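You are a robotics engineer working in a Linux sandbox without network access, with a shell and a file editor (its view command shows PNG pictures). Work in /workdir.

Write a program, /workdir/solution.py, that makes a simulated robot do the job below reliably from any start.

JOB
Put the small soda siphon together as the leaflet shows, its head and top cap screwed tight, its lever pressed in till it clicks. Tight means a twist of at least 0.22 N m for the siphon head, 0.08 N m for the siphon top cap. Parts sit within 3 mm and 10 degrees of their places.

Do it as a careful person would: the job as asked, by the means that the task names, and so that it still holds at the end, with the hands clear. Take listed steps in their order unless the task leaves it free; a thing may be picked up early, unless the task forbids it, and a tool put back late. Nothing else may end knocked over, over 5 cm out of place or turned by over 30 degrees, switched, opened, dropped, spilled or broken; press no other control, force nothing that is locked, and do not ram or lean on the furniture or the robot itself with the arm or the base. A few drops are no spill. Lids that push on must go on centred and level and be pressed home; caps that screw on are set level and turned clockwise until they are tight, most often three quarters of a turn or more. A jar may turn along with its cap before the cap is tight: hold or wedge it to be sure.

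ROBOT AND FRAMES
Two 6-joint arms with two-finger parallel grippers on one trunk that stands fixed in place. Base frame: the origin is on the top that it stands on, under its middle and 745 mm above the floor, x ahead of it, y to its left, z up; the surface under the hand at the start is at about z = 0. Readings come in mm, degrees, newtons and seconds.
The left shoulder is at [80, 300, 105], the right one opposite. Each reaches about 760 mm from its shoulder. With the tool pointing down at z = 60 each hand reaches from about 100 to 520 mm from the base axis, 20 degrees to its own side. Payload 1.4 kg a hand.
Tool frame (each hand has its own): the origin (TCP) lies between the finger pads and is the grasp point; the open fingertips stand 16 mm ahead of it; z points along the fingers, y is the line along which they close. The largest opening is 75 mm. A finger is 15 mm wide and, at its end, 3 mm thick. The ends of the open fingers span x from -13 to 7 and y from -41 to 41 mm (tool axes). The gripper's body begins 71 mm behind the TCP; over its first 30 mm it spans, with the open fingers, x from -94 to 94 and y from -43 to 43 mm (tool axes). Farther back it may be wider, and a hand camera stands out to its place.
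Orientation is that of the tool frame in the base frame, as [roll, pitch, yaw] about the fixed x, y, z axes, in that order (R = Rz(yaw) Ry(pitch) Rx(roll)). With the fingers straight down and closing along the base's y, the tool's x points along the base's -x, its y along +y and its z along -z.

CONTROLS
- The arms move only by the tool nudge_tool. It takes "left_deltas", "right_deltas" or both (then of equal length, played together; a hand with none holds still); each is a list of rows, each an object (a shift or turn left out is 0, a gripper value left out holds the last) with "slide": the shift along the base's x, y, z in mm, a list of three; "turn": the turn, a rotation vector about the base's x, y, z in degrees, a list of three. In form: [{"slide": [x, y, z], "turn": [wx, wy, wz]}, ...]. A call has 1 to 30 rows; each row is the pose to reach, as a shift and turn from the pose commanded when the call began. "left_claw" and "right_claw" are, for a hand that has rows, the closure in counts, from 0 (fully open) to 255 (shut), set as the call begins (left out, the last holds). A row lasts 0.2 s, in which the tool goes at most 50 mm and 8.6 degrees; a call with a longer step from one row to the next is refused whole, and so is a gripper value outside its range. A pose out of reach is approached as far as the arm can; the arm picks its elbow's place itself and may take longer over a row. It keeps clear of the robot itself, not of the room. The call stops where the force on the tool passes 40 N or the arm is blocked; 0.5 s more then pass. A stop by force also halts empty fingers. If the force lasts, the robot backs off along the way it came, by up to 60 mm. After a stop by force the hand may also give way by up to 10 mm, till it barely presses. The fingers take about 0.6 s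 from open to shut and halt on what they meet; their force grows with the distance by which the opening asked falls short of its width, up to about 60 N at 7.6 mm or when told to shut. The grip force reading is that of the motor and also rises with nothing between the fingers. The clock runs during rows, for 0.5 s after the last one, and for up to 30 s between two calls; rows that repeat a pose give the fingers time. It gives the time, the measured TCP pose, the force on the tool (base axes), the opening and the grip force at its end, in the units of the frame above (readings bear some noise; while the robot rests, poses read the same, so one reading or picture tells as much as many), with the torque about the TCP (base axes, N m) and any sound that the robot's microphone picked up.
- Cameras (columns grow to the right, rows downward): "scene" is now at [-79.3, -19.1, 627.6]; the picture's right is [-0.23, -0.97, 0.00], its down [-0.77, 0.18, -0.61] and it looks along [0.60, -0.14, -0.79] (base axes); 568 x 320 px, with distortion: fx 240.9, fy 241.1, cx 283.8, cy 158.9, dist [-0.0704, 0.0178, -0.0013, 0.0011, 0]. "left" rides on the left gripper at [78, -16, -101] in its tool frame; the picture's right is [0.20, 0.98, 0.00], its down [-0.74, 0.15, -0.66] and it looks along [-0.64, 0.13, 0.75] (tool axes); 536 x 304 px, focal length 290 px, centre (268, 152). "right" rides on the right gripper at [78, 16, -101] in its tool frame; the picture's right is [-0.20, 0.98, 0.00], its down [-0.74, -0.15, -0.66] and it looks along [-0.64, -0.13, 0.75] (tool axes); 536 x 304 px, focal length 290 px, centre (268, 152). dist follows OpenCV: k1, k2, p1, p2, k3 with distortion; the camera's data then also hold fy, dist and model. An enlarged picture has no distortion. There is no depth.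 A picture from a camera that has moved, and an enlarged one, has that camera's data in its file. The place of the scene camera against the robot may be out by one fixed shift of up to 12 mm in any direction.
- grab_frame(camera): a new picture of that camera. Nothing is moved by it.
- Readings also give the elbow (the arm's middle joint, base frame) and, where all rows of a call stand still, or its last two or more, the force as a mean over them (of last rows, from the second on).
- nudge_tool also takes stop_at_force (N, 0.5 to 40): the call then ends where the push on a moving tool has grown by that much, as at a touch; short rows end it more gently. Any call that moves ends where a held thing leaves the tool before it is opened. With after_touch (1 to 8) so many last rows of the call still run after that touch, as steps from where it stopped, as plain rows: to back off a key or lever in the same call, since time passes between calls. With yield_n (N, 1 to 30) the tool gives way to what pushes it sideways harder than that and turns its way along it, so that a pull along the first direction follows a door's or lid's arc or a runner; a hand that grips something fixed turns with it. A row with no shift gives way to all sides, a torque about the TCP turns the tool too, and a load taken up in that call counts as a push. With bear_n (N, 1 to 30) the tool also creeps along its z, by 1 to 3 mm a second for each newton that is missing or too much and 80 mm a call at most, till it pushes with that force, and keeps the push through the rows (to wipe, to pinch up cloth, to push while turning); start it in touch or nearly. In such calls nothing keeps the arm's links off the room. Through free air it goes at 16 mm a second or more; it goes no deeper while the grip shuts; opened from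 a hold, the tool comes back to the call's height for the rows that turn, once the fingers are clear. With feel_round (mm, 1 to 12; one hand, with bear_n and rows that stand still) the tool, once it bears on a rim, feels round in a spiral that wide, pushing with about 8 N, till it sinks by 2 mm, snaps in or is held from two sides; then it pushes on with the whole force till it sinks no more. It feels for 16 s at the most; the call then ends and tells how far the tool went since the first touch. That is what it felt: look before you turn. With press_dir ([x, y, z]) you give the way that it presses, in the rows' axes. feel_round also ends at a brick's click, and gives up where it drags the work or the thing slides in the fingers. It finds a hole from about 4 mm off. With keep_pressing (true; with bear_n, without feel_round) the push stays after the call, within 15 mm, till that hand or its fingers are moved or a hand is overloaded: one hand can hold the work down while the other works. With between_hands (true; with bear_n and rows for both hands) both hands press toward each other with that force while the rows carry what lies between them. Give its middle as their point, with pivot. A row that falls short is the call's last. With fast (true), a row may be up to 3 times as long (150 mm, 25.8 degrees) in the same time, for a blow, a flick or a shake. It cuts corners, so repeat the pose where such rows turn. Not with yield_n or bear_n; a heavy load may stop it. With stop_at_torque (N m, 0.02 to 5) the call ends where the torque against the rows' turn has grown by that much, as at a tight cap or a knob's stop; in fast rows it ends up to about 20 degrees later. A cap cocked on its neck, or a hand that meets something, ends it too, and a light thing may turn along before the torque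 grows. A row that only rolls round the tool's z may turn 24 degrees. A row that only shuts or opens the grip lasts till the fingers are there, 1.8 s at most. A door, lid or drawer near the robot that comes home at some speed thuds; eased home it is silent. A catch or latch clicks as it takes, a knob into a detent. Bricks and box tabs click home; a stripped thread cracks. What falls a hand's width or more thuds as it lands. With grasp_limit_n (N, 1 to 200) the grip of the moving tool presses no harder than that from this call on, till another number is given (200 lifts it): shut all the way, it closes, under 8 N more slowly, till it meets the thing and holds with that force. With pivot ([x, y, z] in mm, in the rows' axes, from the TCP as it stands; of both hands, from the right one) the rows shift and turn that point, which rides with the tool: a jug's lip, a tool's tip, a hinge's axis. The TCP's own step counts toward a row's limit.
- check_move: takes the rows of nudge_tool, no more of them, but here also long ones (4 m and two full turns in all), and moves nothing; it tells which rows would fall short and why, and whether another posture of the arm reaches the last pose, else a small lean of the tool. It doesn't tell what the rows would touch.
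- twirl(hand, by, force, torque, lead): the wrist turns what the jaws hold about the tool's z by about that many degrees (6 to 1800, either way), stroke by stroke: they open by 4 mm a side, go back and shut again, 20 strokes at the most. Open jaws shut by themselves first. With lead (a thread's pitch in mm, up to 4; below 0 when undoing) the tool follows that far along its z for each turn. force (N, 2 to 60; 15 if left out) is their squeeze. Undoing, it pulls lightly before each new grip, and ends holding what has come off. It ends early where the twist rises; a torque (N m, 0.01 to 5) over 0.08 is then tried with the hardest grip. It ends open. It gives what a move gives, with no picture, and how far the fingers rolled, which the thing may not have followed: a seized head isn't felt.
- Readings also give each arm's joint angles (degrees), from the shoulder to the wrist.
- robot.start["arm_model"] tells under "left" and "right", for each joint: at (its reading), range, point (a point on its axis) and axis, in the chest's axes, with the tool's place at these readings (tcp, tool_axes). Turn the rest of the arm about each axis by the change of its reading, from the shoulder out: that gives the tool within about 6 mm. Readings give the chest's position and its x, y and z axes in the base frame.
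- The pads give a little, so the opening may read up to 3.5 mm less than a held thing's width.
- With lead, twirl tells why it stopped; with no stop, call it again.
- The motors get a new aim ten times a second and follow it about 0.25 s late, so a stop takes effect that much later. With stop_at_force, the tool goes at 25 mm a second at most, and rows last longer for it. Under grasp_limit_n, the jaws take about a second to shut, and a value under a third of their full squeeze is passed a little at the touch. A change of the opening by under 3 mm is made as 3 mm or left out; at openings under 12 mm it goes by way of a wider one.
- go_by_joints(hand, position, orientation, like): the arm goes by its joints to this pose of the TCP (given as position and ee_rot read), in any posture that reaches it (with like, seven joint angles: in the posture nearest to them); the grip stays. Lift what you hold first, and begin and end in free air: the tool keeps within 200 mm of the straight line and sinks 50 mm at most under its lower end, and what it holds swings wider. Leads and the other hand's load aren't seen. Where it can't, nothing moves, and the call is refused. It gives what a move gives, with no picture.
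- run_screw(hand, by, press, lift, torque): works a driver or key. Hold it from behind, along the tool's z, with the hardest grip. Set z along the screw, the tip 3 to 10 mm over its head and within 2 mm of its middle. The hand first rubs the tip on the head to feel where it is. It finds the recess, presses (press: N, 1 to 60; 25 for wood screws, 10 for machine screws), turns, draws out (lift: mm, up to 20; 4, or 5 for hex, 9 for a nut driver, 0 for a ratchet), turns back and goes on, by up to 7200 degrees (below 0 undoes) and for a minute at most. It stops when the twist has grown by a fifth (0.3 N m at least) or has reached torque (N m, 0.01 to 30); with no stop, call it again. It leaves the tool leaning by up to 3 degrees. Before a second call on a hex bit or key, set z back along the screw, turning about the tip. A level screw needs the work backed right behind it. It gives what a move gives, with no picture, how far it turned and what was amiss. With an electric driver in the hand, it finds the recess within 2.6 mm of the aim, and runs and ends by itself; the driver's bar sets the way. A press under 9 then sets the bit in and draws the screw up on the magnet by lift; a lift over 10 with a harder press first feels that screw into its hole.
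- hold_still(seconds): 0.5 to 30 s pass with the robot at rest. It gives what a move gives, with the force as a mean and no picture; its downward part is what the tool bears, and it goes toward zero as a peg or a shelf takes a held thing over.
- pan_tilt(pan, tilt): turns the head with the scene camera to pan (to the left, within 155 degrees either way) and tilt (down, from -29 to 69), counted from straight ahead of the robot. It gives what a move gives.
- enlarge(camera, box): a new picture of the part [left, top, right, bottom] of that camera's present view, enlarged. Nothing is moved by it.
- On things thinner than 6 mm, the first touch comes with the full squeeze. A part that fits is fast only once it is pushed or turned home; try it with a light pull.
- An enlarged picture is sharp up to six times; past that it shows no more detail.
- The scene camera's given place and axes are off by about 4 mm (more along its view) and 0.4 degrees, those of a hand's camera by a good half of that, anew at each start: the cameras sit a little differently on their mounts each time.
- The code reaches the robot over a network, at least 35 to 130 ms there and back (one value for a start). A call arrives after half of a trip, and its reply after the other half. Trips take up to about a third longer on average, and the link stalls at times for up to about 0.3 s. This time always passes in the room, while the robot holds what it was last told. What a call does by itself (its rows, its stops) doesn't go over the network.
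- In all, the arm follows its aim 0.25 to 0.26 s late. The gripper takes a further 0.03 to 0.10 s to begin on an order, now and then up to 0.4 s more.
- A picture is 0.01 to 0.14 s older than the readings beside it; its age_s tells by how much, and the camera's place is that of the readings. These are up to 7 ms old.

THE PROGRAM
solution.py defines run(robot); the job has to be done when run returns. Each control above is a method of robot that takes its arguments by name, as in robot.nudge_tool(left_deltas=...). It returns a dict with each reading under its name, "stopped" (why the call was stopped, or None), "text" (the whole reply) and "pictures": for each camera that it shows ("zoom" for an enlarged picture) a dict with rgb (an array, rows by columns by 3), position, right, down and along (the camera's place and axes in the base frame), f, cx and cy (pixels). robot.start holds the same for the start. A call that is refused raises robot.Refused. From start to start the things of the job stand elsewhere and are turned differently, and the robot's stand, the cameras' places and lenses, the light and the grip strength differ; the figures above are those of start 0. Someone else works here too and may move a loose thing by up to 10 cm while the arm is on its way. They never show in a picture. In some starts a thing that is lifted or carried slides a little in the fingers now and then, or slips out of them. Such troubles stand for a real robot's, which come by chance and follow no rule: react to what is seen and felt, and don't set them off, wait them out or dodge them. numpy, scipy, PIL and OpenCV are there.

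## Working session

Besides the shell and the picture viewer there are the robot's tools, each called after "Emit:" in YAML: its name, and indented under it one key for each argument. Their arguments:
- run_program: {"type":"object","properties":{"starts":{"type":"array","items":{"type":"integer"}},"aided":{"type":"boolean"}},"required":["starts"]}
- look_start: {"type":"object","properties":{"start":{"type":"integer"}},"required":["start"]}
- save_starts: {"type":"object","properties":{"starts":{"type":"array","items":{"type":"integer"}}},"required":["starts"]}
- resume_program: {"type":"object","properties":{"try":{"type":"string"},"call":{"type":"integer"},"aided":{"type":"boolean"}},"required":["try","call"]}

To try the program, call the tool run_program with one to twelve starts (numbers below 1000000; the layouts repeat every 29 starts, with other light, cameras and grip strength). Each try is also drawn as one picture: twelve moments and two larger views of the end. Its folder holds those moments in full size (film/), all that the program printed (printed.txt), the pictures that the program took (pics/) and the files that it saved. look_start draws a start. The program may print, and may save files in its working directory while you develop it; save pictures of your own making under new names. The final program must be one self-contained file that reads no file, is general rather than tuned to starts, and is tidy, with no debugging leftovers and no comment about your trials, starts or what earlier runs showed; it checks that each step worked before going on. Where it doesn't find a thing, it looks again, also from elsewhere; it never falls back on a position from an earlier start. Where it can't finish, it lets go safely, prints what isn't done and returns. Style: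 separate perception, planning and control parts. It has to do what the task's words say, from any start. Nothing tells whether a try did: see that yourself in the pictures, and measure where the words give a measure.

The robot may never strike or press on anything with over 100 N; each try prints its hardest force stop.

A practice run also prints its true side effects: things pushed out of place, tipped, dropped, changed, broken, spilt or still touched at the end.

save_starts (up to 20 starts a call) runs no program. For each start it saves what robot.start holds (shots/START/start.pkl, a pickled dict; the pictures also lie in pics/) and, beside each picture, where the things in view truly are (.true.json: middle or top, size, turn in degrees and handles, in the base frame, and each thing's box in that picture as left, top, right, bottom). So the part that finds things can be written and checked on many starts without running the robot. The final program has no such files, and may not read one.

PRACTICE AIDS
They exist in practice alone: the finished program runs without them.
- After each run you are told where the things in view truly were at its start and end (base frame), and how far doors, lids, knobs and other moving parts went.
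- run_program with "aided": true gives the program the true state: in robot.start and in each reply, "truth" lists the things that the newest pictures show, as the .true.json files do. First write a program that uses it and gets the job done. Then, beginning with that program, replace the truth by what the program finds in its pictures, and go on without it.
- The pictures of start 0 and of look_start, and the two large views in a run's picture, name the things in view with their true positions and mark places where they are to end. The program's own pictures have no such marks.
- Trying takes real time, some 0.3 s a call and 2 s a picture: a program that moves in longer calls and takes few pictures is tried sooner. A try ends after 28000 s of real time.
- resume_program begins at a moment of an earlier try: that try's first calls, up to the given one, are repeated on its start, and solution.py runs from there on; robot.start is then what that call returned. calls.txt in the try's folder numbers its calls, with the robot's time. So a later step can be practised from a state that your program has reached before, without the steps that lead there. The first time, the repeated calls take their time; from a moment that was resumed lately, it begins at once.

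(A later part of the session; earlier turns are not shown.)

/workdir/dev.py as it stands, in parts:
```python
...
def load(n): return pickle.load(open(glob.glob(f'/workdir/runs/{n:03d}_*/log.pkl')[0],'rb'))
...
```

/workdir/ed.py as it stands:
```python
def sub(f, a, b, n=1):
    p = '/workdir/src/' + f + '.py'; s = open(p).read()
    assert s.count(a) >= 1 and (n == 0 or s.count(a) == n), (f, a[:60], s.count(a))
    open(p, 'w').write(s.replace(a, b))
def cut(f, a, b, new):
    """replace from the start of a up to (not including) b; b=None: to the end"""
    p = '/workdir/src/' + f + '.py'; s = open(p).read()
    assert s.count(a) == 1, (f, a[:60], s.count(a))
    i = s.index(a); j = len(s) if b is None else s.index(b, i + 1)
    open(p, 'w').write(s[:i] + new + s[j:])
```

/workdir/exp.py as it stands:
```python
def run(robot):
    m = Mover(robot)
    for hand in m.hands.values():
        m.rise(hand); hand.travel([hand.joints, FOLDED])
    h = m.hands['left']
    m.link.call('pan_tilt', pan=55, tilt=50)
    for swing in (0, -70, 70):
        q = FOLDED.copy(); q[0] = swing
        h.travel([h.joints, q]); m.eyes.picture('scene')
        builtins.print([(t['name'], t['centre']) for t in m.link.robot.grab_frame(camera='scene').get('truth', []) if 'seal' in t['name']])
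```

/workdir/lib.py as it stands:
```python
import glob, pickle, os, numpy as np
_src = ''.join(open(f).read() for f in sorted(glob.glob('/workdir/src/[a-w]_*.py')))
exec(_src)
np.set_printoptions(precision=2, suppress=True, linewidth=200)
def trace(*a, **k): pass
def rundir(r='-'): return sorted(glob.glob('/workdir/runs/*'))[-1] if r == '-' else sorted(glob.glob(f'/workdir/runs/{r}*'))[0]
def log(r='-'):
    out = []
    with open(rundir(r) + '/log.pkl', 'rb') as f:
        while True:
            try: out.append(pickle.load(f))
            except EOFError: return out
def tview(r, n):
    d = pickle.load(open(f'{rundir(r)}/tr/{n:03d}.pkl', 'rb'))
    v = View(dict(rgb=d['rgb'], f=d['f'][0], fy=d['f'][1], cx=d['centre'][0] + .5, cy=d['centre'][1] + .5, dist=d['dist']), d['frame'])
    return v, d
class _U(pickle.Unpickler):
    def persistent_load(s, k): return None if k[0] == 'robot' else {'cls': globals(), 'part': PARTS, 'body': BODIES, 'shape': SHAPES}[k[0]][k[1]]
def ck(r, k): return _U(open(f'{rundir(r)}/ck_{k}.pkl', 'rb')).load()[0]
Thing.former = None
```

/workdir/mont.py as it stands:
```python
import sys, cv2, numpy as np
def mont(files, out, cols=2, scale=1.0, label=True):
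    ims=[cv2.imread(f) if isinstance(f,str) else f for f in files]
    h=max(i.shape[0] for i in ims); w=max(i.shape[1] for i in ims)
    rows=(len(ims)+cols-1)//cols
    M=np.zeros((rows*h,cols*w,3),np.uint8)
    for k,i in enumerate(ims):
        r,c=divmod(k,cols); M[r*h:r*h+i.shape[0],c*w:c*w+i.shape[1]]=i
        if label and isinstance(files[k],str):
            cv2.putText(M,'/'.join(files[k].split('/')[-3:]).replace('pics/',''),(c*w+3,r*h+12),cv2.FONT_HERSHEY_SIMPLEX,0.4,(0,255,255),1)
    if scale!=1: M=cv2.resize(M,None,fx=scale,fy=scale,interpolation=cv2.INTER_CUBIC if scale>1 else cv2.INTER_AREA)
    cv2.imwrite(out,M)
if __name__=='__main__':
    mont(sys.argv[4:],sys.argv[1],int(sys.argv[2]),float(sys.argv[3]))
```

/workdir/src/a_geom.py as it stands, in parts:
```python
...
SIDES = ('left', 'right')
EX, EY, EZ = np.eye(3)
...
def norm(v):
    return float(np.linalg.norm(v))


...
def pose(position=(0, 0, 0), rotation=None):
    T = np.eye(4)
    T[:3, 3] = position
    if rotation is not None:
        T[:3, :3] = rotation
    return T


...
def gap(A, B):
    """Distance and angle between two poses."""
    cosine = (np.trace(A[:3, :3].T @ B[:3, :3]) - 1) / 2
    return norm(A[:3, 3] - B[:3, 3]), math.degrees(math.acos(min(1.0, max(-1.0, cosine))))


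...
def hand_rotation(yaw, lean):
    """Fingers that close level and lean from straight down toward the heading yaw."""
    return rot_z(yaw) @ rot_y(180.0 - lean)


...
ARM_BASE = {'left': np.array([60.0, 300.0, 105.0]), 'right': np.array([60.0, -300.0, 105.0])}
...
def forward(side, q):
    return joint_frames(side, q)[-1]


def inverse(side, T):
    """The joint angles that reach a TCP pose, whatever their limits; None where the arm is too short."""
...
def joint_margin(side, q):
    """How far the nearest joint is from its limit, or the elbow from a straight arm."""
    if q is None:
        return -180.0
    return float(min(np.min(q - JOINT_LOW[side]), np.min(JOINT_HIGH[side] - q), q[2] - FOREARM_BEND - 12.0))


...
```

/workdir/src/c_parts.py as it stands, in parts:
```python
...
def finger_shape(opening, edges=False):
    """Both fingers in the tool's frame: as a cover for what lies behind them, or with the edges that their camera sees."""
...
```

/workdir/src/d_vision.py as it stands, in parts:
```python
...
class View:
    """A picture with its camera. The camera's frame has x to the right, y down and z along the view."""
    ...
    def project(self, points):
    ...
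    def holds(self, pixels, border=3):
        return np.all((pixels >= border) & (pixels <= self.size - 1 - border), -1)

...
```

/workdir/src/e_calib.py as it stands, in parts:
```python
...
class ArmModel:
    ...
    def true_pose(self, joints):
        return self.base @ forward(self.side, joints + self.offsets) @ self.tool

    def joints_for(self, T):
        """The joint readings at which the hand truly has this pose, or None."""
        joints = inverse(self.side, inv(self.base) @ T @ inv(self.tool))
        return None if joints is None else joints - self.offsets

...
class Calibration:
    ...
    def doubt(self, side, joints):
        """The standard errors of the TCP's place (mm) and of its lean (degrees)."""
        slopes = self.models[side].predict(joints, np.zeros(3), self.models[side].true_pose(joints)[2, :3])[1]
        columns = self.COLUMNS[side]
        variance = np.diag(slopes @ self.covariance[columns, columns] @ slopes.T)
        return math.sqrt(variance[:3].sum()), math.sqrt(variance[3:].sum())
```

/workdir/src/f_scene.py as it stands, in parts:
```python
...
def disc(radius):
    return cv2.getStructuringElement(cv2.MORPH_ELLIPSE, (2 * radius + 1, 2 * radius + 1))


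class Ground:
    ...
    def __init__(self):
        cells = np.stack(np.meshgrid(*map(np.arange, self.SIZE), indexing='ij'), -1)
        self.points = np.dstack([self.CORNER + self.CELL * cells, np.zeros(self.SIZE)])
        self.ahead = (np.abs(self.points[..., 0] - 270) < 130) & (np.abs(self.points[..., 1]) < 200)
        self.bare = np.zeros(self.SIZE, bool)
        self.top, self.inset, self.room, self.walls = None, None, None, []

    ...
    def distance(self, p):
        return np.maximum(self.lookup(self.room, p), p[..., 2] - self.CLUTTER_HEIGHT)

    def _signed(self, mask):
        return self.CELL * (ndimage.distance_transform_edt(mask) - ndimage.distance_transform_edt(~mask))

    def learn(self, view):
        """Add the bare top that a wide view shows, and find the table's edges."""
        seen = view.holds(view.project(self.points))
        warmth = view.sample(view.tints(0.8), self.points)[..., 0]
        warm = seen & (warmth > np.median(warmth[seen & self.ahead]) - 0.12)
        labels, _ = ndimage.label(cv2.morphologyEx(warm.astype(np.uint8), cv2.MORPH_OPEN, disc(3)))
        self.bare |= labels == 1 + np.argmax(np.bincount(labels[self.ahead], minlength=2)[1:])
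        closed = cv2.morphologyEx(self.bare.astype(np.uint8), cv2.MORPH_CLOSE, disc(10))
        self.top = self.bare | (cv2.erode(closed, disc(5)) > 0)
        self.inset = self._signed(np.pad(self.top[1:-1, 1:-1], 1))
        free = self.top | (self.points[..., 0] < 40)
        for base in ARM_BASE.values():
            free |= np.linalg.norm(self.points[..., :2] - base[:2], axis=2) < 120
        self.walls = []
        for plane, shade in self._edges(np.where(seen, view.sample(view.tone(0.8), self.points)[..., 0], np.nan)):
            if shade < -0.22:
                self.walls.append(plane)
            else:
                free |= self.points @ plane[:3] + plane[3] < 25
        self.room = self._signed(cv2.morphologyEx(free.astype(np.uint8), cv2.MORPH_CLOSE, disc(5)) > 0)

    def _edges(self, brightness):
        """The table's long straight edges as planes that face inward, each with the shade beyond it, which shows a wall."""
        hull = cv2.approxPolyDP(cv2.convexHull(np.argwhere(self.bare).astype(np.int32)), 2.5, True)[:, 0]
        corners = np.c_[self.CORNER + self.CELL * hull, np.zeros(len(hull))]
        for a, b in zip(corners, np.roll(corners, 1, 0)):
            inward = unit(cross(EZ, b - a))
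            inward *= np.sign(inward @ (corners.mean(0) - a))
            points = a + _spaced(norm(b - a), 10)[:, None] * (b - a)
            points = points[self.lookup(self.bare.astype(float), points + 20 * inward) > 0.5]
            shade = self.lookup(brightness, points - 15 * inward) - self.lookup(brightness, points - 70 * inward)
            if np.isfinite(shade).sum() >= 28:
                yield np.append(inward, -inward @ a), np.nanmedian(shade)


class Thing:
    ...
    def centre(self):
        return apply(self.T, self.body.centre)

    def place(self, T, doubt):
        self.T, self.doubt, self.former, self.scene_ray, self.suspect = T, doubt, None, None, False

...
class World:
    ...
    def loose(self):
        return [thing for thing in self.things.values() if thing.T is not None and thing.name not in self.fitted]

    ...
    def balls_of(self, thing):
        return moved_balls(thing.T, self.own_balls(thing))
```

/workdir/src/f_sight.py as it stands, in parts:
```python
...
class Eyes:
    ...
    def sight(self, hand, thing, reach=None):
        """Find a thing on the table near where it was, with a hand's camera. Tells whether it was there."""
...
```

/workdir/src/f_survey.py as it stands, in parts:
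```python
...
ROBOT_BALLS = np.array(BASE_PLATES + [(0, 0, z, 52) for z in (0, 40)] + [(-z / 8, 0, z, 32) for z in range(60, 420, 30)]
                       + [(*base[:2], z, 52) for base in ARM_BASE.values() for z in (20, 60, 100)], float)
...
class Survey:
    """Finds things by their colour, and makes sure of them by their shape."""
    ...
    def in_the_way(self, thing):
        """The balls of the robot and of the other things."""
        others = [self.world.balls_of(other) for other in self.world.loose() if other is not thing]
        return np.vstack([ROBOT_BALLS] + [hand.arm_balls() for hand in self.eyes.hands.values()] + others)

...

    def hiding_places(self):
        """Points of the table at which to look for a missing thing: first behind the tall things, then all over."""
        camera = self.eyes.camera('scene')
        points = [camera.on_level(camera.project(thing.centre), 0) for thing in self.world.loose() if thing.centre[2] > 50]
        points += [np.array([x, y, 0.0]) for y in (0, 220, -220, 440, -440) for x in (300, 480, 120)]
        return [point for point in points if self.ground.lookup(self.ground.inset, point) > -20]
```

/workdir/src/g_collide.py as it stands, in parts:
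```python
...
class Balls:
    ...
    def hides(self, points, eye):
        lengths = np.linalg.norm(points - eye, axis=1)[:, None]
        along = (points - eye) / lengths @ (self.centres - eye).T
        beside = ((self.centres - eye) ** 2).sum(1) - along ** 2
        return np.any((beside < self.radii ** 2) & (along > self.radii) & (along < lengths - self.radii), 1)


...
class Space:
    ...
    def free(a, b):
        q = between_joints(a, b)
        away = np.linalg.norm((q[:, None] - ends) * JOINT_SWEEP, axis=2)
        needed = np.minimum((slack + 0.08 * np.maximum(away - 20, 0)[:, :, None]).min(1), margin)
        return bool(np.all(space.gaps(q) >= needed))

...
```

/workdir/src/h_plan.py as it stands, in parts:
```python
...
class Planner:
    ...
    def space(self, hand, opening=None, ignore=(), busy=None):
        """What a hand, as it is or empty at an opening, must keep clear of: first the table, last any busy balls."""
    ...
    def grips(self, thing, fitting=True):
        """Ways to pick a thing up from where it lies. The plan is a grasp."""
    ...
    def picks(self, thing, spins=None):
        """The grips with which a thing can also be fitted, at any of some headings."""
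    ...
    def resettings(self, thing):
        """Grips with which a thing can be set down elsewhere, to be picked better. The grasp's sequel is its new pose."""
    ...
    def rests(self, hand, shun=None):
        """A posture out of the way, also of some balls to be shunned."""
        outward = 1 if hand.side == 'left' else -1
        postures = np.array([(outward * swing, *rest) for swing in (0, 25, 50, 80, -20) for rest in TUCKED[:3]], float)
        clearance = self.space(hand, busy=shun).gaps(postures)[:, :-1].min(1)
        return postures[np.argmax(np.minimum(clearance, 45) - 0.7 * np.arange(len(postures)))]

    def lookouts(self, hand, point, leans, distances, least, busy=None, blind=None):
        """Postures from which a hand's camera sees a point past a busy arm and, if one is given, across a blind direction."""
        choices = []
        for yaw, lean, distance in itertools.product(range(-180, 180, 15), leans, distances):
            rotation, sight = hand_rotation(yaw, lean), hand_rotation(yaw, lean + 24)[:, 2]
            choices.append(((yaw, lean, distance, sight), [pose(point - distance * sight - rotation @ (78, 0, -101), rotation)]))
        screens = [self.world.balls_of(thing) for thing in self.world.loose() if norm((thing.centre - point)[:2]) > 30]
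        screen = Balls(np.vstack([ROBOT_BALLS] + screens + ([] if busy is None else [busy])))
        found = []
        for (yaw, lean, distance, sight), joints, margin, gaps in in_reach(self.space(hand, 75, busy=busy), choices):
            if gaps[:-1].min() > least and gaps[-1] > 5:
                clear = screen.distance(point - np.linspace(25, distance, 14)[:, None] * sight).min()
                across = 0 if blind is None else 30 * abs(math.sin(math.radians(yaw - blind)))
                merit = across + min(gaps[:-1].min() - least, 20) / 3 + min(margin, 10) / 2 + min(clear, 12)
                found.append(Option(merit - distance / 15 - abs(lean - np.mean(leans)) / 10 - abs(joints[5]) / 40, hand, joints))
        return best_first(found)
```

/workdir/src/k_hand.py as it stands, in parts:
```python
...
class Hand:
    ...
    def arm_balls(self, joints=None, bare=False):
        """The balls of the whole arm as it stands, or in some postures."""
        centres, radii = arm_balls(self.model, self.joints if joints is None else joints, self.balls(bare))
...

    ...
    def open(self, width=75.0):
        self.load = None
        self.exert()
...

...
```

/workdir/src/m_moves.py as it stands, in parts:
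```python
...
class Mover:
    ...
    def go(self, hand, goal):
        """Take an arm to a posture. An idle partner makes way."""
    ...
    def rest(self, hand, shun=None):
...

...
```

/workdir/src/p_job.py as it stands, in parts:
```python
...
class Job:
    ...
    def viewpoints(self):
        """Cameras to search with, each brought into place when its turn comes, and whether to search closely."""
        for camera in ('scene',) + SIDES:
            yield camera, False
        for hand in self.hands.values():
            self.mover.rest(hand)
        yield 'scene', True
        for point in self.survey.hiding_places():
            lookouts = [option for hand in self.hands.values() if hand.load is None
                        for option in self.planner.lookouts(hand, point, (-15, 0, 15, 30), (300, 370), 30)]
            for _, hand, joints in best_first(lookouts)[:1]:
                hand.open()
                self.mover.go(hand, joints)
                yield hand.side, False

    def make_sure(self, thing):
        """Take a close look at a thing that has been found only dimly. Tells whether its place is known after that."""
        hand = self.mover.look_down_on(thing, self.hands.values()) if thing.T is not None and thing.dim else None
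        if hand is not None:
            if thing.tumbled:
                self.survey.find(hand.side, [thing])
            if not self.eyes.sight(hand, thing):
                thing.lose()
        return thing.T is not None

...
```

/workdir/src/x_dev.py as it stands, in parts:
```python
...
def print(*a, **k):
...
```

View /workdir/tmp/a.png

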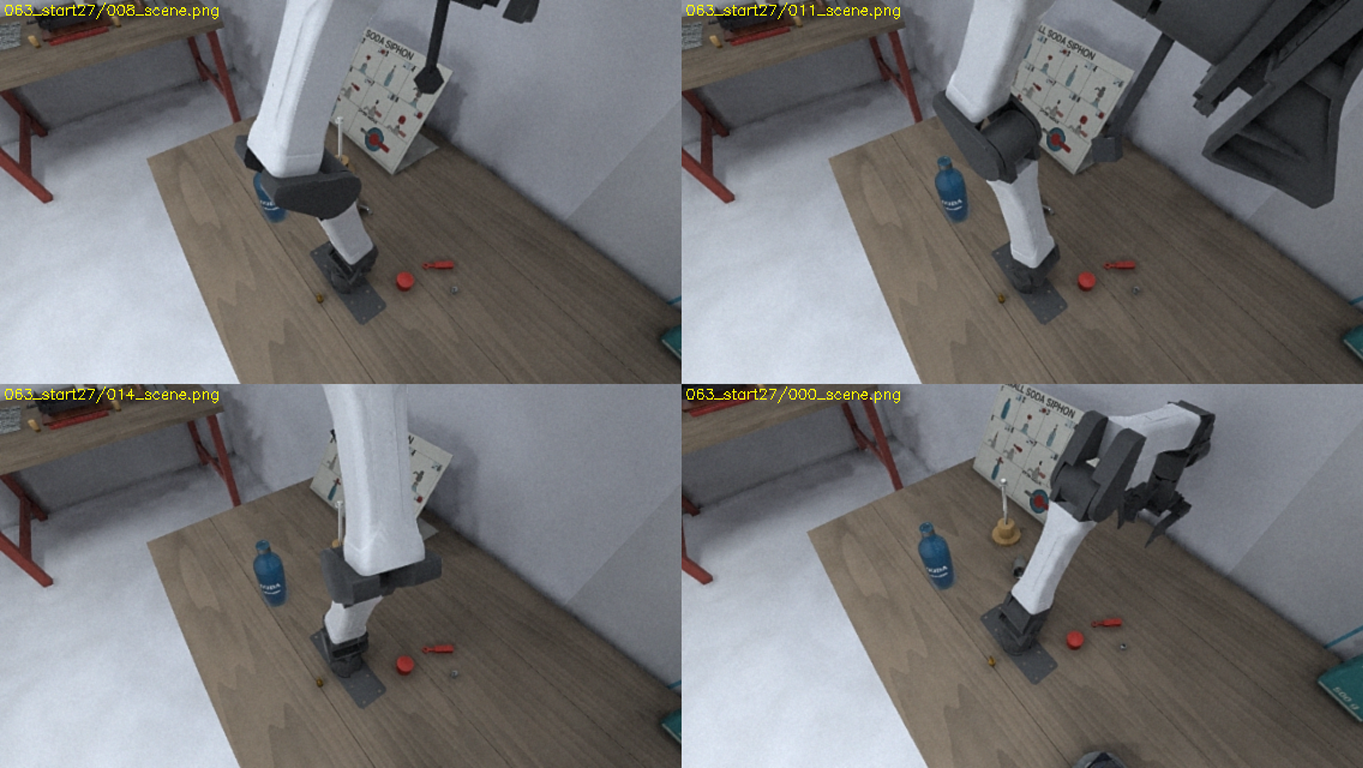

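```bash
cd /workdir && cat > g9.py <<'E'
from lib import *
m=ck('062_start56',2); w=m.world; P=m.planner; h=m.hands['left']
for pt in [(125,385,0),(110,360,0),(90,420,0),(120,440,0)]:
  for lean in (-50,-40,-30,-15,0,15):
    r=P.lookouts(h,np.array(pt,float),(lean,),(220,300,370),25)
    print(pt,lean,len(r),[(round(o.merit),o.plan.round()) for o in r[:1]])
E
python3 g9.py
```

```text
(125, 385, 0) -50 0 []
(125, 385, 0) -40 1 [(1, array([-15.,   4., 129.,  84., -19.,  25.]))]
(125, 385, 0) -30 1 [(3, array([  0.,  -4., 127.,  84., -15.,  28.]))]
(125, 385, 0) -15 4 [(5, array([ 25., -15., 127.,  82.,  -7.,  25.]))]
(125, 385, 0) 0 0 []
(125, 385, 0) 15 0 []
(110, 360, 0) -50 0 []
(110, 360, 0) -40 0 []
(110, 360, 0) -30 0 []
(110, 360, 0) -15 0 []
(110, 360, 0) 0 0 []
(110, 360, 0) 15 0 []
(90, 420, 0) -50 0 []
(90, 420, 0) -40 1 [(-1, array([ 16.,   7., 125.,  84., -20.,  26.]))]
(90, 420, 0) -30 0 []
(90, 420, 0) -15 6 [(6, array([ 74.,  -7., 121.,  82.,  -1.,  -0.]))]
(90, 420, 0) 0 0 []
(90, 420, 0) 15 0 []
(120, 440, 0) -50 0 []
(120, 440, 0) -40 2 [(0, array([  9.,   7., 125.,  82., -25.,  33.]))]
(120, 440, 0) -30 4 [(3, array([ 15.,  -5., 127.,  80., -22.,  42.]))]
(120, 440, 0) -15 10 [(6, array([ 74.,  -2., 116.,  81.,   2., -14.]))]
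(120, 440, 0) 0 13 [(9, array([ 63., -21., 127.,  75.,  -2.,   4.]))]
(120, 440, 0) 15 2 [(2, array([  49.,  -26.,  130.,   80.,  -16., -100.]))]
```

```bash
cd /workdir && : > exp.py && cat > e1.py <<'E'
from ed import *
sub('f_scene', "self.top, self.inset, self.room, self.walls = None, None, None, []", "self.inset, self.room, self.walls = None, None, []")
cut('f_scene', """        self.top = self.bare | (cv2.erode""", """        for base in ARM_BASE""", """        free = self.bare | (cv2.erode(closed, disc(5)) > 0) | (self.points[..., 0] < 40)
""")
sub('f_scene', """        self.walls = []
        for plane, shade in self._edges(np.where""", """        self.walls, hull = [], cv2.convexHull(np.argwhere(self.bare).astype(np.int32))
        for plane, shade in self._edges(hull, np.where""")
sub('f_scene', """        self.room = self._signed(cv2.morphologyEx(free.astype(np.uint8), cv2.MORPH_CLOSE, disc(5)) > 0)""",
"""        free = cv2.morphologyEx(free.astype(np.uint8), cv2.MORPH_CLOSE, disc(5)) > 0
        top = cv2.fillConvexPoly(np.zeros(self.SIZE, np.uint8), hull[..., ::-1].copy(), 1) > 0
        self.room, self.inset = self._signed(free), self._signed(np.pad((top & free)[1:-1, 1:-1], 1))""")
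sub('f_scene', "def _edges(self, brightness):", "def _edges(self, hull, brightness):")
sub('f_scene', """        hull = cv2.approxPolyDP(cv2.convexHull(np.argwhere(self.bare).astype(np.int32)), 2.5, True)[:, 0]""", """        hull = cv2.approxPolyDP(hull, 2.5, True)[:, 0]""")
cut('f_survey', "    def hiding_places(self):", None, '''

class Coverage:
    """What is left of the chance that a missing thing lies at each point of the table, after the views so far."""

    def __init__(self, survey):
        self.survey, self.eyes, ground = survey, survey.eyes, survey.ground
        points = ground.points[::4, ::4][ground.inset[::4, ::4] > 5] + 8 * EZ
        reach = np.min([np.linalg.norm(points - base, axis=1) for base in ARM_BASE.values()], 0)
        self.points = points[(reach < 700) & (Balls(survey.in_the_way(None)).distance(points) > 0)]
        self.chances = np.ones(len(self.points))

    def _framed(self, name, joints=None):
        """A camera as it stands, or in a posture of its arm, and the points that its picture holds from near enough."""
        camera = copy.copy(self.eyes.camera(name))
        if joints is not None:
            camera.frame = self.eyes.hands[name].model.true_pose(joints) @ self.eyes.mounts[name]
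        rays = camera.eye - self.points
        near = np.linalg.norm(rays, axis=1) < (2 * rays[:, 2] if name == 'scene' else min(520.0, 2 * rays[0, 2]))
        return camera, np.flatnonzero(near & camera.holds(camera.project(self.points), 12))

    def _shown(self, name, joints=None):
        camera, held = self._framed(name, joints)
        arms = [hand.arm_balls(joints if hand.side == name else None) for hand in self.eyes.hands.values()]
        things = [self.eyes.world.balls_of(thing) for thing in self.eyes.world.loose()]
        screen = np.vstack([ROBOT_BALLS] + arms + things) + (0, 0, 0, 10 if name == 'scene' else 2)
        return held[~Balls(screen).hides(self.points[held], camera.eye)]

    def discount(self, name, joints=None):
        self.chances[self._shown(name, joints)] *= 0.15

    def best_view(self, postures):
        """Of some (side, posture), the one from which that hand's camera would show most; None if little is left to see."""
        likely = sorted(postures, key=lambda posture: -self.chances[self._framed(*posture)[1]].sum())[:150]
        gains = [self.chances[self._shown(*posture)].sum() for posture in likely]
        return likely[int(np.argmax(gains))] if max(gains, default=0) > 1.5 else None
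''')
sub('h_plan', """    def lookouts(self, hand, point,""", """    def vantages(self, hand):
        \"\"\"Free postures all round an arm's base from which its camera looks down on the table.\"\"\"
        poses = [pose(ARM_BASE[hand.side] + (out, 0, up), hand_rotation(yaw, lean))
                 for out, up, yaw, lean in itertools.product((130, 190, 270, 370), (70, 150), range(-90, 91, 45), (-35, -15, 10))]
        bends = [joints for joints in (inverse(hand.side, T) for T in poses) if joint_margin(hand.side, joints) > 4]
        postures = np.array([joints + (swing, 0, 0, 0, 0, 0) for joints in bends for swing in range(-125, 126, 25)])
        gaps = self.space(hand, 75).gaps(postures)
        return postures[(gaps[:, :-1].min(1) > 28) & (gaps[:, -1] > 5) & (np.abs(postures[:, 0]) < 143)]

    def lookouts(self, hand, point,""")
cut('p_job', "        for camera in ('scene',) + SIDES:\n            yield camera, False", "    def make_sure", """        coverage = Coverage(self.survey)
        for camera in ('scene',) + SIDES:
            yield camera, False
        coverage.discount('scene')
        for hand in self.hands.values():
            self.mover.rest(hand)
        yield 'scene', True
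        coverage.discount('scene')
        postures = [(hand.side, joints) for hand in self.hands.values() if hand.load is None for joints in self.planner.vantages(hand)]
        for side, joints in itertools.islice(iter(lambda: coverage.best_view(postures), None), 16):
            coverage.discount(side, joints)
            self.hands[side].open()
            with contextlib.suppress(Trouble):
                self.mover.go(self.hands[side], joints)
            yield side, False

""")
E
python3 e1.py && grep -n "\.top\b" src/*.py; cat > g9.py <<'E'
from lib import *
import time, json
from PIL import Image
import sys
R=sys.argv[1]
m=ck(R,2); w=m.world; P=m.planner; g=w.ground; g.__init__()
for f in sorted(glob.glob(rundir(R)+'/pics/*_scene.png'))[:2]:
    d=json.load(open(f[:-3]+'json')); d['rgb']=np.array(Image.open(f).convert('RGB')); g.learn(View(d))
t=time.time()
c=Coverage(Survey(m.eyes)); c.discount('scene')
for h in m.hands.values():
    h.link.poses[h.side]=forward(h.side,P.rests(h))
c.discount('scene')
ps=[(h.side,q) for h in m.hands.values() for q in P.vantages(h)]
print(len(ps),len(c.points),time.time()-t)
ims=[]
def px(p): return (int((900-p[1])/4),int((700-p[0])/4))
def draw():
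    im=np.zeros((250,400,3),np.uint8)
    for p,v in zip(c.points,c.chances): cv2.circle(im,px(p),2,(0,0,255) if v>0.5 else (0,200,255) if v>0.1 else (0,160,0) if v>0.01 else (120,60,0),-1)
    for th in w.loose(): cv2.circle(im,px(th.centre),4,(255,255,255),-1)
    for b in ARM_BASE.values(): cv2.circle(im,px(b),10,(255,255,255),1)
    ims.append(im)
draw()
for k in range(16):
    t=time.time(); b=c.best_view(ps)
    if b is None: break
    s=c.chances.sum(); c.discount(*b); print(b[0],b[1].round(),round(s-c.chances.sum(),1),round(time.time()-t,1))
    if k in (0,1,2,4,7): draw()
draw()
from mont import mont
mont(ims[:6] if len(ims)<7 else ims[:5]+ims[-1:],'tmp/a.png',3)
E
python3 g9.py 062_start56
```

```text
src/g_collide.py:60:        self.at, self.radius, self.top, self.foot = np.array(at[:2], float), radius, top, foot
src/g_collide.py:64:        up = np.maximum(p[..., 2] - self.top, self.foot - p[..., 2])
src/n_siphon.py:14:        self.top = self.part.gates[0] + 14
src/n_siphon.py:17:        self.bias, self.offset, self.height, self.lag = np.zeros(3), np.zeros(3), self.top, np.zeros(6)
src/n_siphon.py:40:        mover.go(hand, hand.joints_for(self.tool(self.top)))
src/n_siphon.py:118:            self.sink(self.top)
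109 1951 0.06754446029663086
left [ 77.   1.  91.  81.  -7. -42.] 237.6 0.1
left [98.  1. 91. 81.  7. 42.] 120.9 0.1
left [-128.  -16.  106.   83.    7.   42.] 100.3 0.2
right [ 53. -16. 106.  83.  -7. -42.] 77.5 0.1
left [128. -16. 106.  83.  -7. -42.] 73.2 0.1
left [  3. -16. 106.  83.  -7. -42.] 50.6 0.2
left [75. 25. 62. 83.  0.  0.] 39.8 0.1
right [ 78. -16. 106.  83.  -7. -42.] 34.6 0.1
left [ 53. -16. 106.  83.  -7. -42.] 20.4 0.1
left [-25.   1.  91.  78.   0.   0.] 20.2 0.1
left [-78. -16. 106.  83.   7.  42.] 16.6 0.1
left [103. -16. 106.  83.  -7. -42.] 13.5 0.1
right [75.  1. 91. 78.  0.  0.] 12.0 0.1
left [100.  25.  62.  83.   0.   0.] 10.3 0.1
left [-75.   1.  91.  78.   0.   0.] 10.0 0.1
right [128. -16. 106.  83.  -7. -42.] 7.5 0.1
```

View /workdir/tmp/a.png

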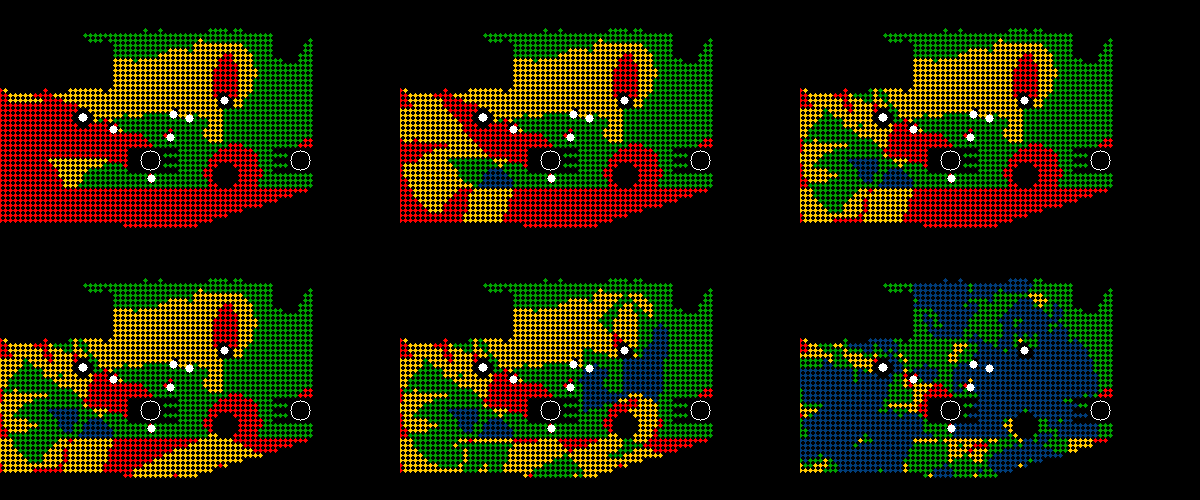

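```bash
cd /workdir && cat > e1.py <<'E'
from ed import *
cut('h_plan', "        poses = [pose(ARM_BASE[hand.side] + (out, 0, up)", "    def lookouts(self", """        bends = itertools.product((-25, -10, 5, 25), (60, 85, 105, 118, 128), (83,), (-25, 0, 25), range(-90, 91, 45))
        bends = [bend for bend in bends if 115 < forward(hand.side, (0, *bend))[2, 3] < 330]
        postures = np.array([(swing, *bend) for bend in bends for swing in range(-140, 141, 20)], float)
        gaps = self.space(hand, 75).gaps(postures)
        return postures[(gaps[:, :-1].min(1) > 25) & (gaps[:, -1] > 5)]

""")
sub('f_survey', "        self.chances = np.ones(len(self.points))", """        known = Balls([(0, 0, 0, 0)] + [(*thing.centre, 0) for thing in survey.world.loose()])
        self.chances = 1 / (1 + (known.distance(self.points) / 250) ** 4)""")
E
python3 e1.py && python3 g9.py 062_start56
```

```text
3313 1951 1.0647811889648438
left [100. -10. 105.  83.  25. -45.] 151.1 1.0
left [-140.  -25.  105.   83.   25.  -90.] 119.2 0.9
right [ 60. -25. 105.  83.   0. -45.] 77.8 0.9
left [ 80. -10.  85.  83.  25. -90.] 68.9 0.9
left [-80. -25. 118.  83.  25. -45.] 43.7 1.2
left [ 80. -25. 105.  83.   0. -90.] 40.0 1.1
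left [-20. -10.  85.  83.  25. -90.] 26.0 1.0
left [-120.  -25.  118.   83.   25.  -90.] 17.1 1.0
left [80.  5. 85. 83.  0.  0.] 14.8 1.0
right [ 60. -25. 105.  83. -25.  90.] 11.8 1.0
left [ 40. -25. 105.  83.  25. -90.] 8.6 1.0
left [140. -25. 118.  83.   0. -45.] 7.9 1.0
left [ 80.  25.  60.  83.   0. -45.] 6.6 1.0
left [-20.   5.  85.  83.   0.   0.] 5.0 1.0
left [-80.  25.  60.  83.   0.  45.] 3.5 1.0
left [ 80.  25.  60.  83.  25. -90.] 2.9 1.0
```

View /workdir/tmp/a.png

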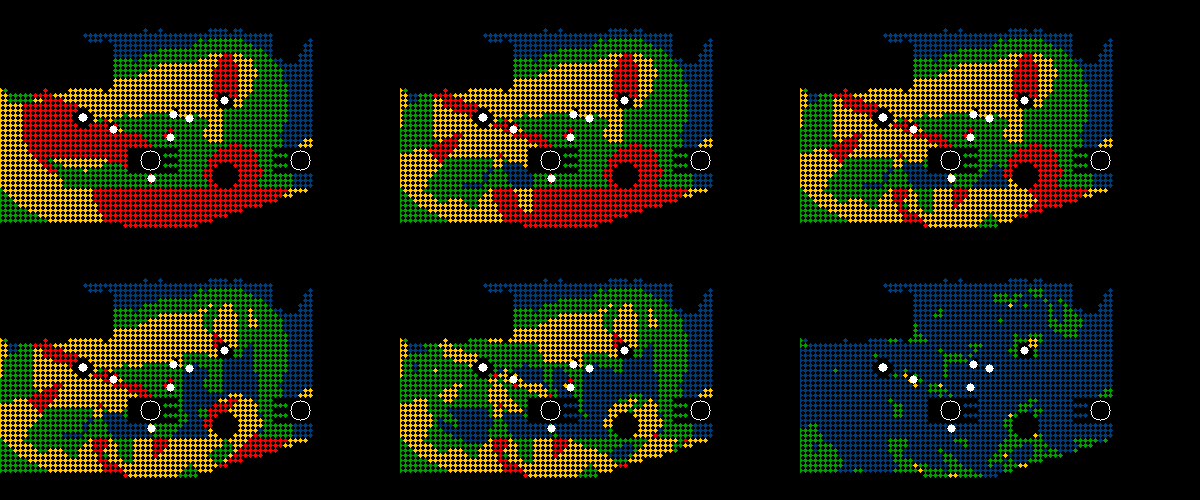

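```bash
cd /workdir && cat > g3.py <<'E'
from lib import *
import time
m=ck('062_start52',6); P=m.planner; w=m.world; th=w.things['plunger']
print(th.T[:3,3],th.doubt, P.site, [(t.name,t.centre.round(),t.doubt) for t in w.loose()])
for at in [th.T[:2,3].copy(),(-17.2,272.3),(-14,274),(-12,292),(-8,287),(-5,300)]:
  th.place(pose((*at,0)),1)
  print(at,'picks',[(round(o.merit),o.plan.lean) for o in P.picks(th)[:4]],'grips',[(round(o.merit),o.plan.lean,o.plan.part.width) for o in P.grips(th,False)][:5])
  r=P.resettings(th)
  if not r: continue
  o=r[0]; h=o.hand; print('  ',round(o.merit),o.plan.lean,o.plan.part.width,h.joints_for(th.T@o.plan.tool).round())
E
python3 g3.py; cat src/e_calib.py
```

```text
[-17.39 275.55   0.  ] 6.0 [331.06 -63.79   0.  ] [('bottle', array([331., -64.,  80.]), 4.0), ('stand', array([203., 560.,  18.]), 1.0), ('cap', array([364.,  68.,  14.]), 1.0), ('lever', array([245.,  37.,   6.]), 6.0), ('plunger', array([-17., 276.,  13.]), 6.0), ('spring', array([168., 423.,   8.]), 6.0)]
[-17.39 275.55] picks [] grips [(16, -24, 14), (16, -16, 14), (15, -32, 14), (10, -8, 5.1), (10, -16, 5.1)]
   74 -24 14 [-128.   -9.  145.   64.    9.  -23.]
(-17.2, 272.3) picks [] grips [(16, -24, 14), (16, -16, 14), (15, -32, 14), (11, -16, 5.1), (10, -24, 5.1)]
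   74 -24 14 [-127.   -8.  144.   64.    8.  -22.]
(-14, 274) picks [] grips [(13, -16, 14), (12, -24, 14), (11, -32, 14), (5, -16, 5.1), (4, -24, 5.1)]
   70 -16 14 [-130.  -19.  148.   63.    6.  -25.]
(-12, 292) picks [] grips [(0, -24, 14), (-5, -32, 14), (-9, -16, 14), (-9, -32, 14), (-13, -24, 14)]
   57 -24 14 [-140.  -10.  146.   64.    7.  -20.]
(-8, 287) picks [] grips [(-15, -32, 14)]
   42 -32 14 [-126.   -2.  145.   65.   10.  -19.]
(-5, 300) picks [] grips []


# =====================================================================================
# Perception: where the hands truly are, learnt from things that stand on the table
# =====================================================================================

class ArmModel:
    """The errors of an arm's readings: six joint offsets, then a shift and a turn each of its base and of its tool."""

    MEAN = np.array([-0.15, 0.9, -0.2, 0, 0, 0, 0, 0, -3, -0.1, -0.8, -0.1, -0.9, 0.2, -2.5, 0, 0.4, 0])
    SPREAD = np.array([0.4, 0.5, 0.4, 2.5, 2.5, 2.5, 12, 12, 12, 0.4, 0.3, 0.3, 0.7, 0.7, 0.7, 0.25, 0.25, 0.25])

    def __init__(self, side):
        self.side = side
        self.set(self.MEAN.copy())

    def set(self, values):
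        self.values, self.offsets = values, values[:6]
        self.base = shifted(turned(np.eye(4), rot(values[9:12]), ARM_BASE[self.side]), values[6:9])
        self.tool = pose(values[12:15], rot(values[15:18]))

    def true_pose(self, joints):
        return self.base @ forward(self.side, joints + self.offsets) @ self.tool

    def joints_for(self, T):
        """The joint readings at which the hand truly has this pose, or None."""
        joints = inverse(self.side, inv(self.base) @ T @ inv(self.tool))
        return None if joints is None else joints - self.offsets

    def predict(self, joints, point, axis):
        """Where a point and a direction of the tool's frame truly are, and how these depend on the errors."""
        shoulder, elbow, pitch, wrist, tool = (self.base @ F for F in joint_frames(self.side, joints + self.offsets))
        T = tool @ self.tool
        foot = ARM_BASE[self.side] + self.values[6:9]
        point, axis = apply(T, point), T[:3, :3] @ axis
        hinges = [(self.base[:3, 2], foot)] + [(F[:3, 1], F[:3, 3]) for F in (shoulder, elbow, pitch)]
        hinges += [(wrist[:3, 0], wrist[:3, 3]), (wrist[:3, 2], wrist[:3, 3])]
        hinges += [(a, foot) for a in np.eye(3)] + [(a, T[:3, 3]) for a in T[:3, :3].T]
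        axes, centres = (np.array(c) for c in zip(*hinges))
        turns = np.c_[np.radians(np.cross(axes, point - centres)), np.cross(axes, axis)[:, :2]]
        shifts = np.c_[np.vstack([np.eye(3), tool[:3, :3].T]), np.zeros((6, 2))]
        return np.r_[point, np.degrees(axis[:2])], np.vstack([turns[:6], shifts[:3], turns[6:9], shifts[3:], turns[9:]]).T


class Calibration:
    """Both arms' errors, fitted to all sightings of landmarks: upright things of known height that have not moved."""

    FLOOR = np.diag(np.array([0.35, 0.35, 0.3, 0.2, 0.2]) ** 2)
    TILT = np.array([[1, 0, 0, 0, 0, 0], [0, 1, 0, 0, 0, 0], [0, 0, 1, 0, 0, 0], [0, 0, 0, 0, 1, 0], [0, 0, 0, -1, 0, 0]], float)
    COLUMNS = {'left': slice(0, 18), 'right': slice(18, 36)}

    def __init__(self):
        self.models = {side: ArmModel(side) for side in SIDES}
        self.landmarks, self.sightings = [], []
        self.covariance = None
        for side in SIDES:
            usual = pose((400, ARM_BASE[side][1], 110), hand_rotation(0, 0))
            mark = self.new_landmark(usual[:2, 3] + (-1.2, 0), 2.0)
            self.sightings.append((side, inverse(side, usual), np.zeros(3), -EZ, usual[2, 3] - 4, mark, np.diag([0.3, 0.3, 0.3, 0, 0])))
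        self.solve(3)

    def new_landmark(self, place, spread=25.0):
        self.landmarks.append({'place': np.array(place[:2], float), 'first': np.array(place[:2], float), 'spread': spread})
        return len(self.landmarks) - 1

    def _linearise(self, side, joints, point, axis, height, mark):
        seen, slopes = self.models[side].predict(joints, point, axis)
        J = np.zeros((5, 36 + 2 * len(self.landmarks)))
        J[:, self.COLUMNS[side]] = slopes
        J[:2, 36 + 2 * mark:38 + 2 * mark] = -np.eye(2)
        return seen - np.r_[self.landmarks[mark]['place'], height, 0, 0], J

    def solve(self, rounds=2):
        spread = np.r_[ArmModel.SPREAD, ArmModel.SPREAD, np.repeat([m['spread'] for m in self.landmarks], 2)]
        for _ in range(rounds):
            away = [self.models[side].values - ArmModel.MEAN for side in SIDES] + [m['place'] - m['first'] for m in self.landmarks]
            H, g = np.diag(spread ** -2), -np.concatenate(away) / spread ** 2
            for n, (*sighting, weight) in enumerate(self.sightings):
                miss, J = self._linearise(*sighting)
                if n < len(self.sightings) - 1 or _ > 0:
                    weight = weight / (1 + miss @ weight @ miss / 16)
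                H += J.T @ weight @ J
                g -= J.T @ weight @ miss
            self.covariance = np.linalg.inv(H)
            step = self.covariance @ g
            for side in SIDES:
                self.models[side].set(self.models[side].values + step[self.COLUMNS[side]])
            for mark, move in zip(self.landmarks, step[36:].reshape(-1, 2)):
                mark['place'] += move

    def add(self, side, joints, fit, middle, mark):
        """Learn from a fit of a standing thing. Gives its landmark: the old one, a new one if it moved, None if it is not standing."""
        back = inv(self.models[side].true_pose(joints))
        place = apply(fit.T, middle)
        sighting = side, joints, apply(back, place), back[:3, :3] @ fit.axis, middle[2]
        noise = self.TILT @ fit.covariance @ self.TILT.T * 4 + self.FLOOR
        for fresh in ([] if mark is None else [False]) + [True]:
            if fresh:
                mark = self.new_landmark(place)
                self.solve(1)
            miss, J = self._linearise(*sighting, mark)
            if miss @ np.linalg.solve(J @ self.covariance @ J.T + noise, miss) < 45:
                self.sightings.append((*sighting, mark, np.linalg.inv(noise)))
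                self.solve()
                return mark
        return None

    def doubt(self, side, joints):
        """The standard errors of the TCP's place (mm) and of its lean (degrees)."""
        slopes = self.models[side].predict(joints, np.zeros(3), self.models[side].true_pose(joints)[2, :3])[1]
        columns = self.COLUMNS[side]
        variance = np.diag(slopes @ self.covariance[columns, columns] @ slopes.T)
        return math.sqrt(variance[:3].sum()), math.sqrt(variance[3:].sum())
```

```bash
cd /workdir && cat > g10.py <<'E'
from lib import *
m=ck('062_start52',6); P=m.planner; w=m.world; th=w.things['plunger']; h=m.hands['left']
v,d=tview('062_start52',82)
L=[l for l in log('062_start52') if l['side']=='left']
q=L[-1]['q']; print(q, L[-1]['aims'][-1], m.calibration.doubt('left',q), h.model.values)
h.link.poses['left']=forward('left',q); h.link.readings['left_grip_width']=26
print(gap(v.frame,h.pose@m.eyes.mounts['left']))
def pic(*a,**k):
    v.covers=[(finger_shape(26),h.pose)]; return v
m.eyes.picture=pic
print(m.eyes.sight(h,th), th.T, th.landmark, h.model.values)
print([(round(o.merit),o.plan.lean,o.plan.part.width) for o in P.grips(th,False)][:5], len(P.resettings(th)))
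E
python3 g10.py; cp runs/062_start52/tr/082.jpg tmp/a.jpg
```

```text
[ -0.3  -14.81  41.15  79.76  -0.47  -0.22] [ -0. -14.  40.  80.  -0.  -0.] (4.215695530244816, 0.32201666855226546) [ 0.08  1.14 -0.39  0.46  1.26  1.63 -0.86  2.68 -7.3  -0.02 -1.25  0.03 -0.95  0.3  -2.37  0.01  0.57  0.01]
(322.3327445775539, 131.54147544485048)
True [[  1.    -0.04  -0.   -18.76]
 [  0.04   1.    -0.   274.9 ]
 [  0.    -0.     1.    -0.  ]
 [  0.     0.     0.     1.  ]] 11 [ 0.05  1.14 -0.34  0.49  1.18  1.78 -0.68  2.61 -6.69 -0.03 -1.18  0.01 -0.99  0.29 -2.34  0.1   0.61  0.01]
[(18, -24, 14), (16, -16, 14), (15, -32, 14), (12, -16, 5.1), (11, -24, 5.1)] 32
```

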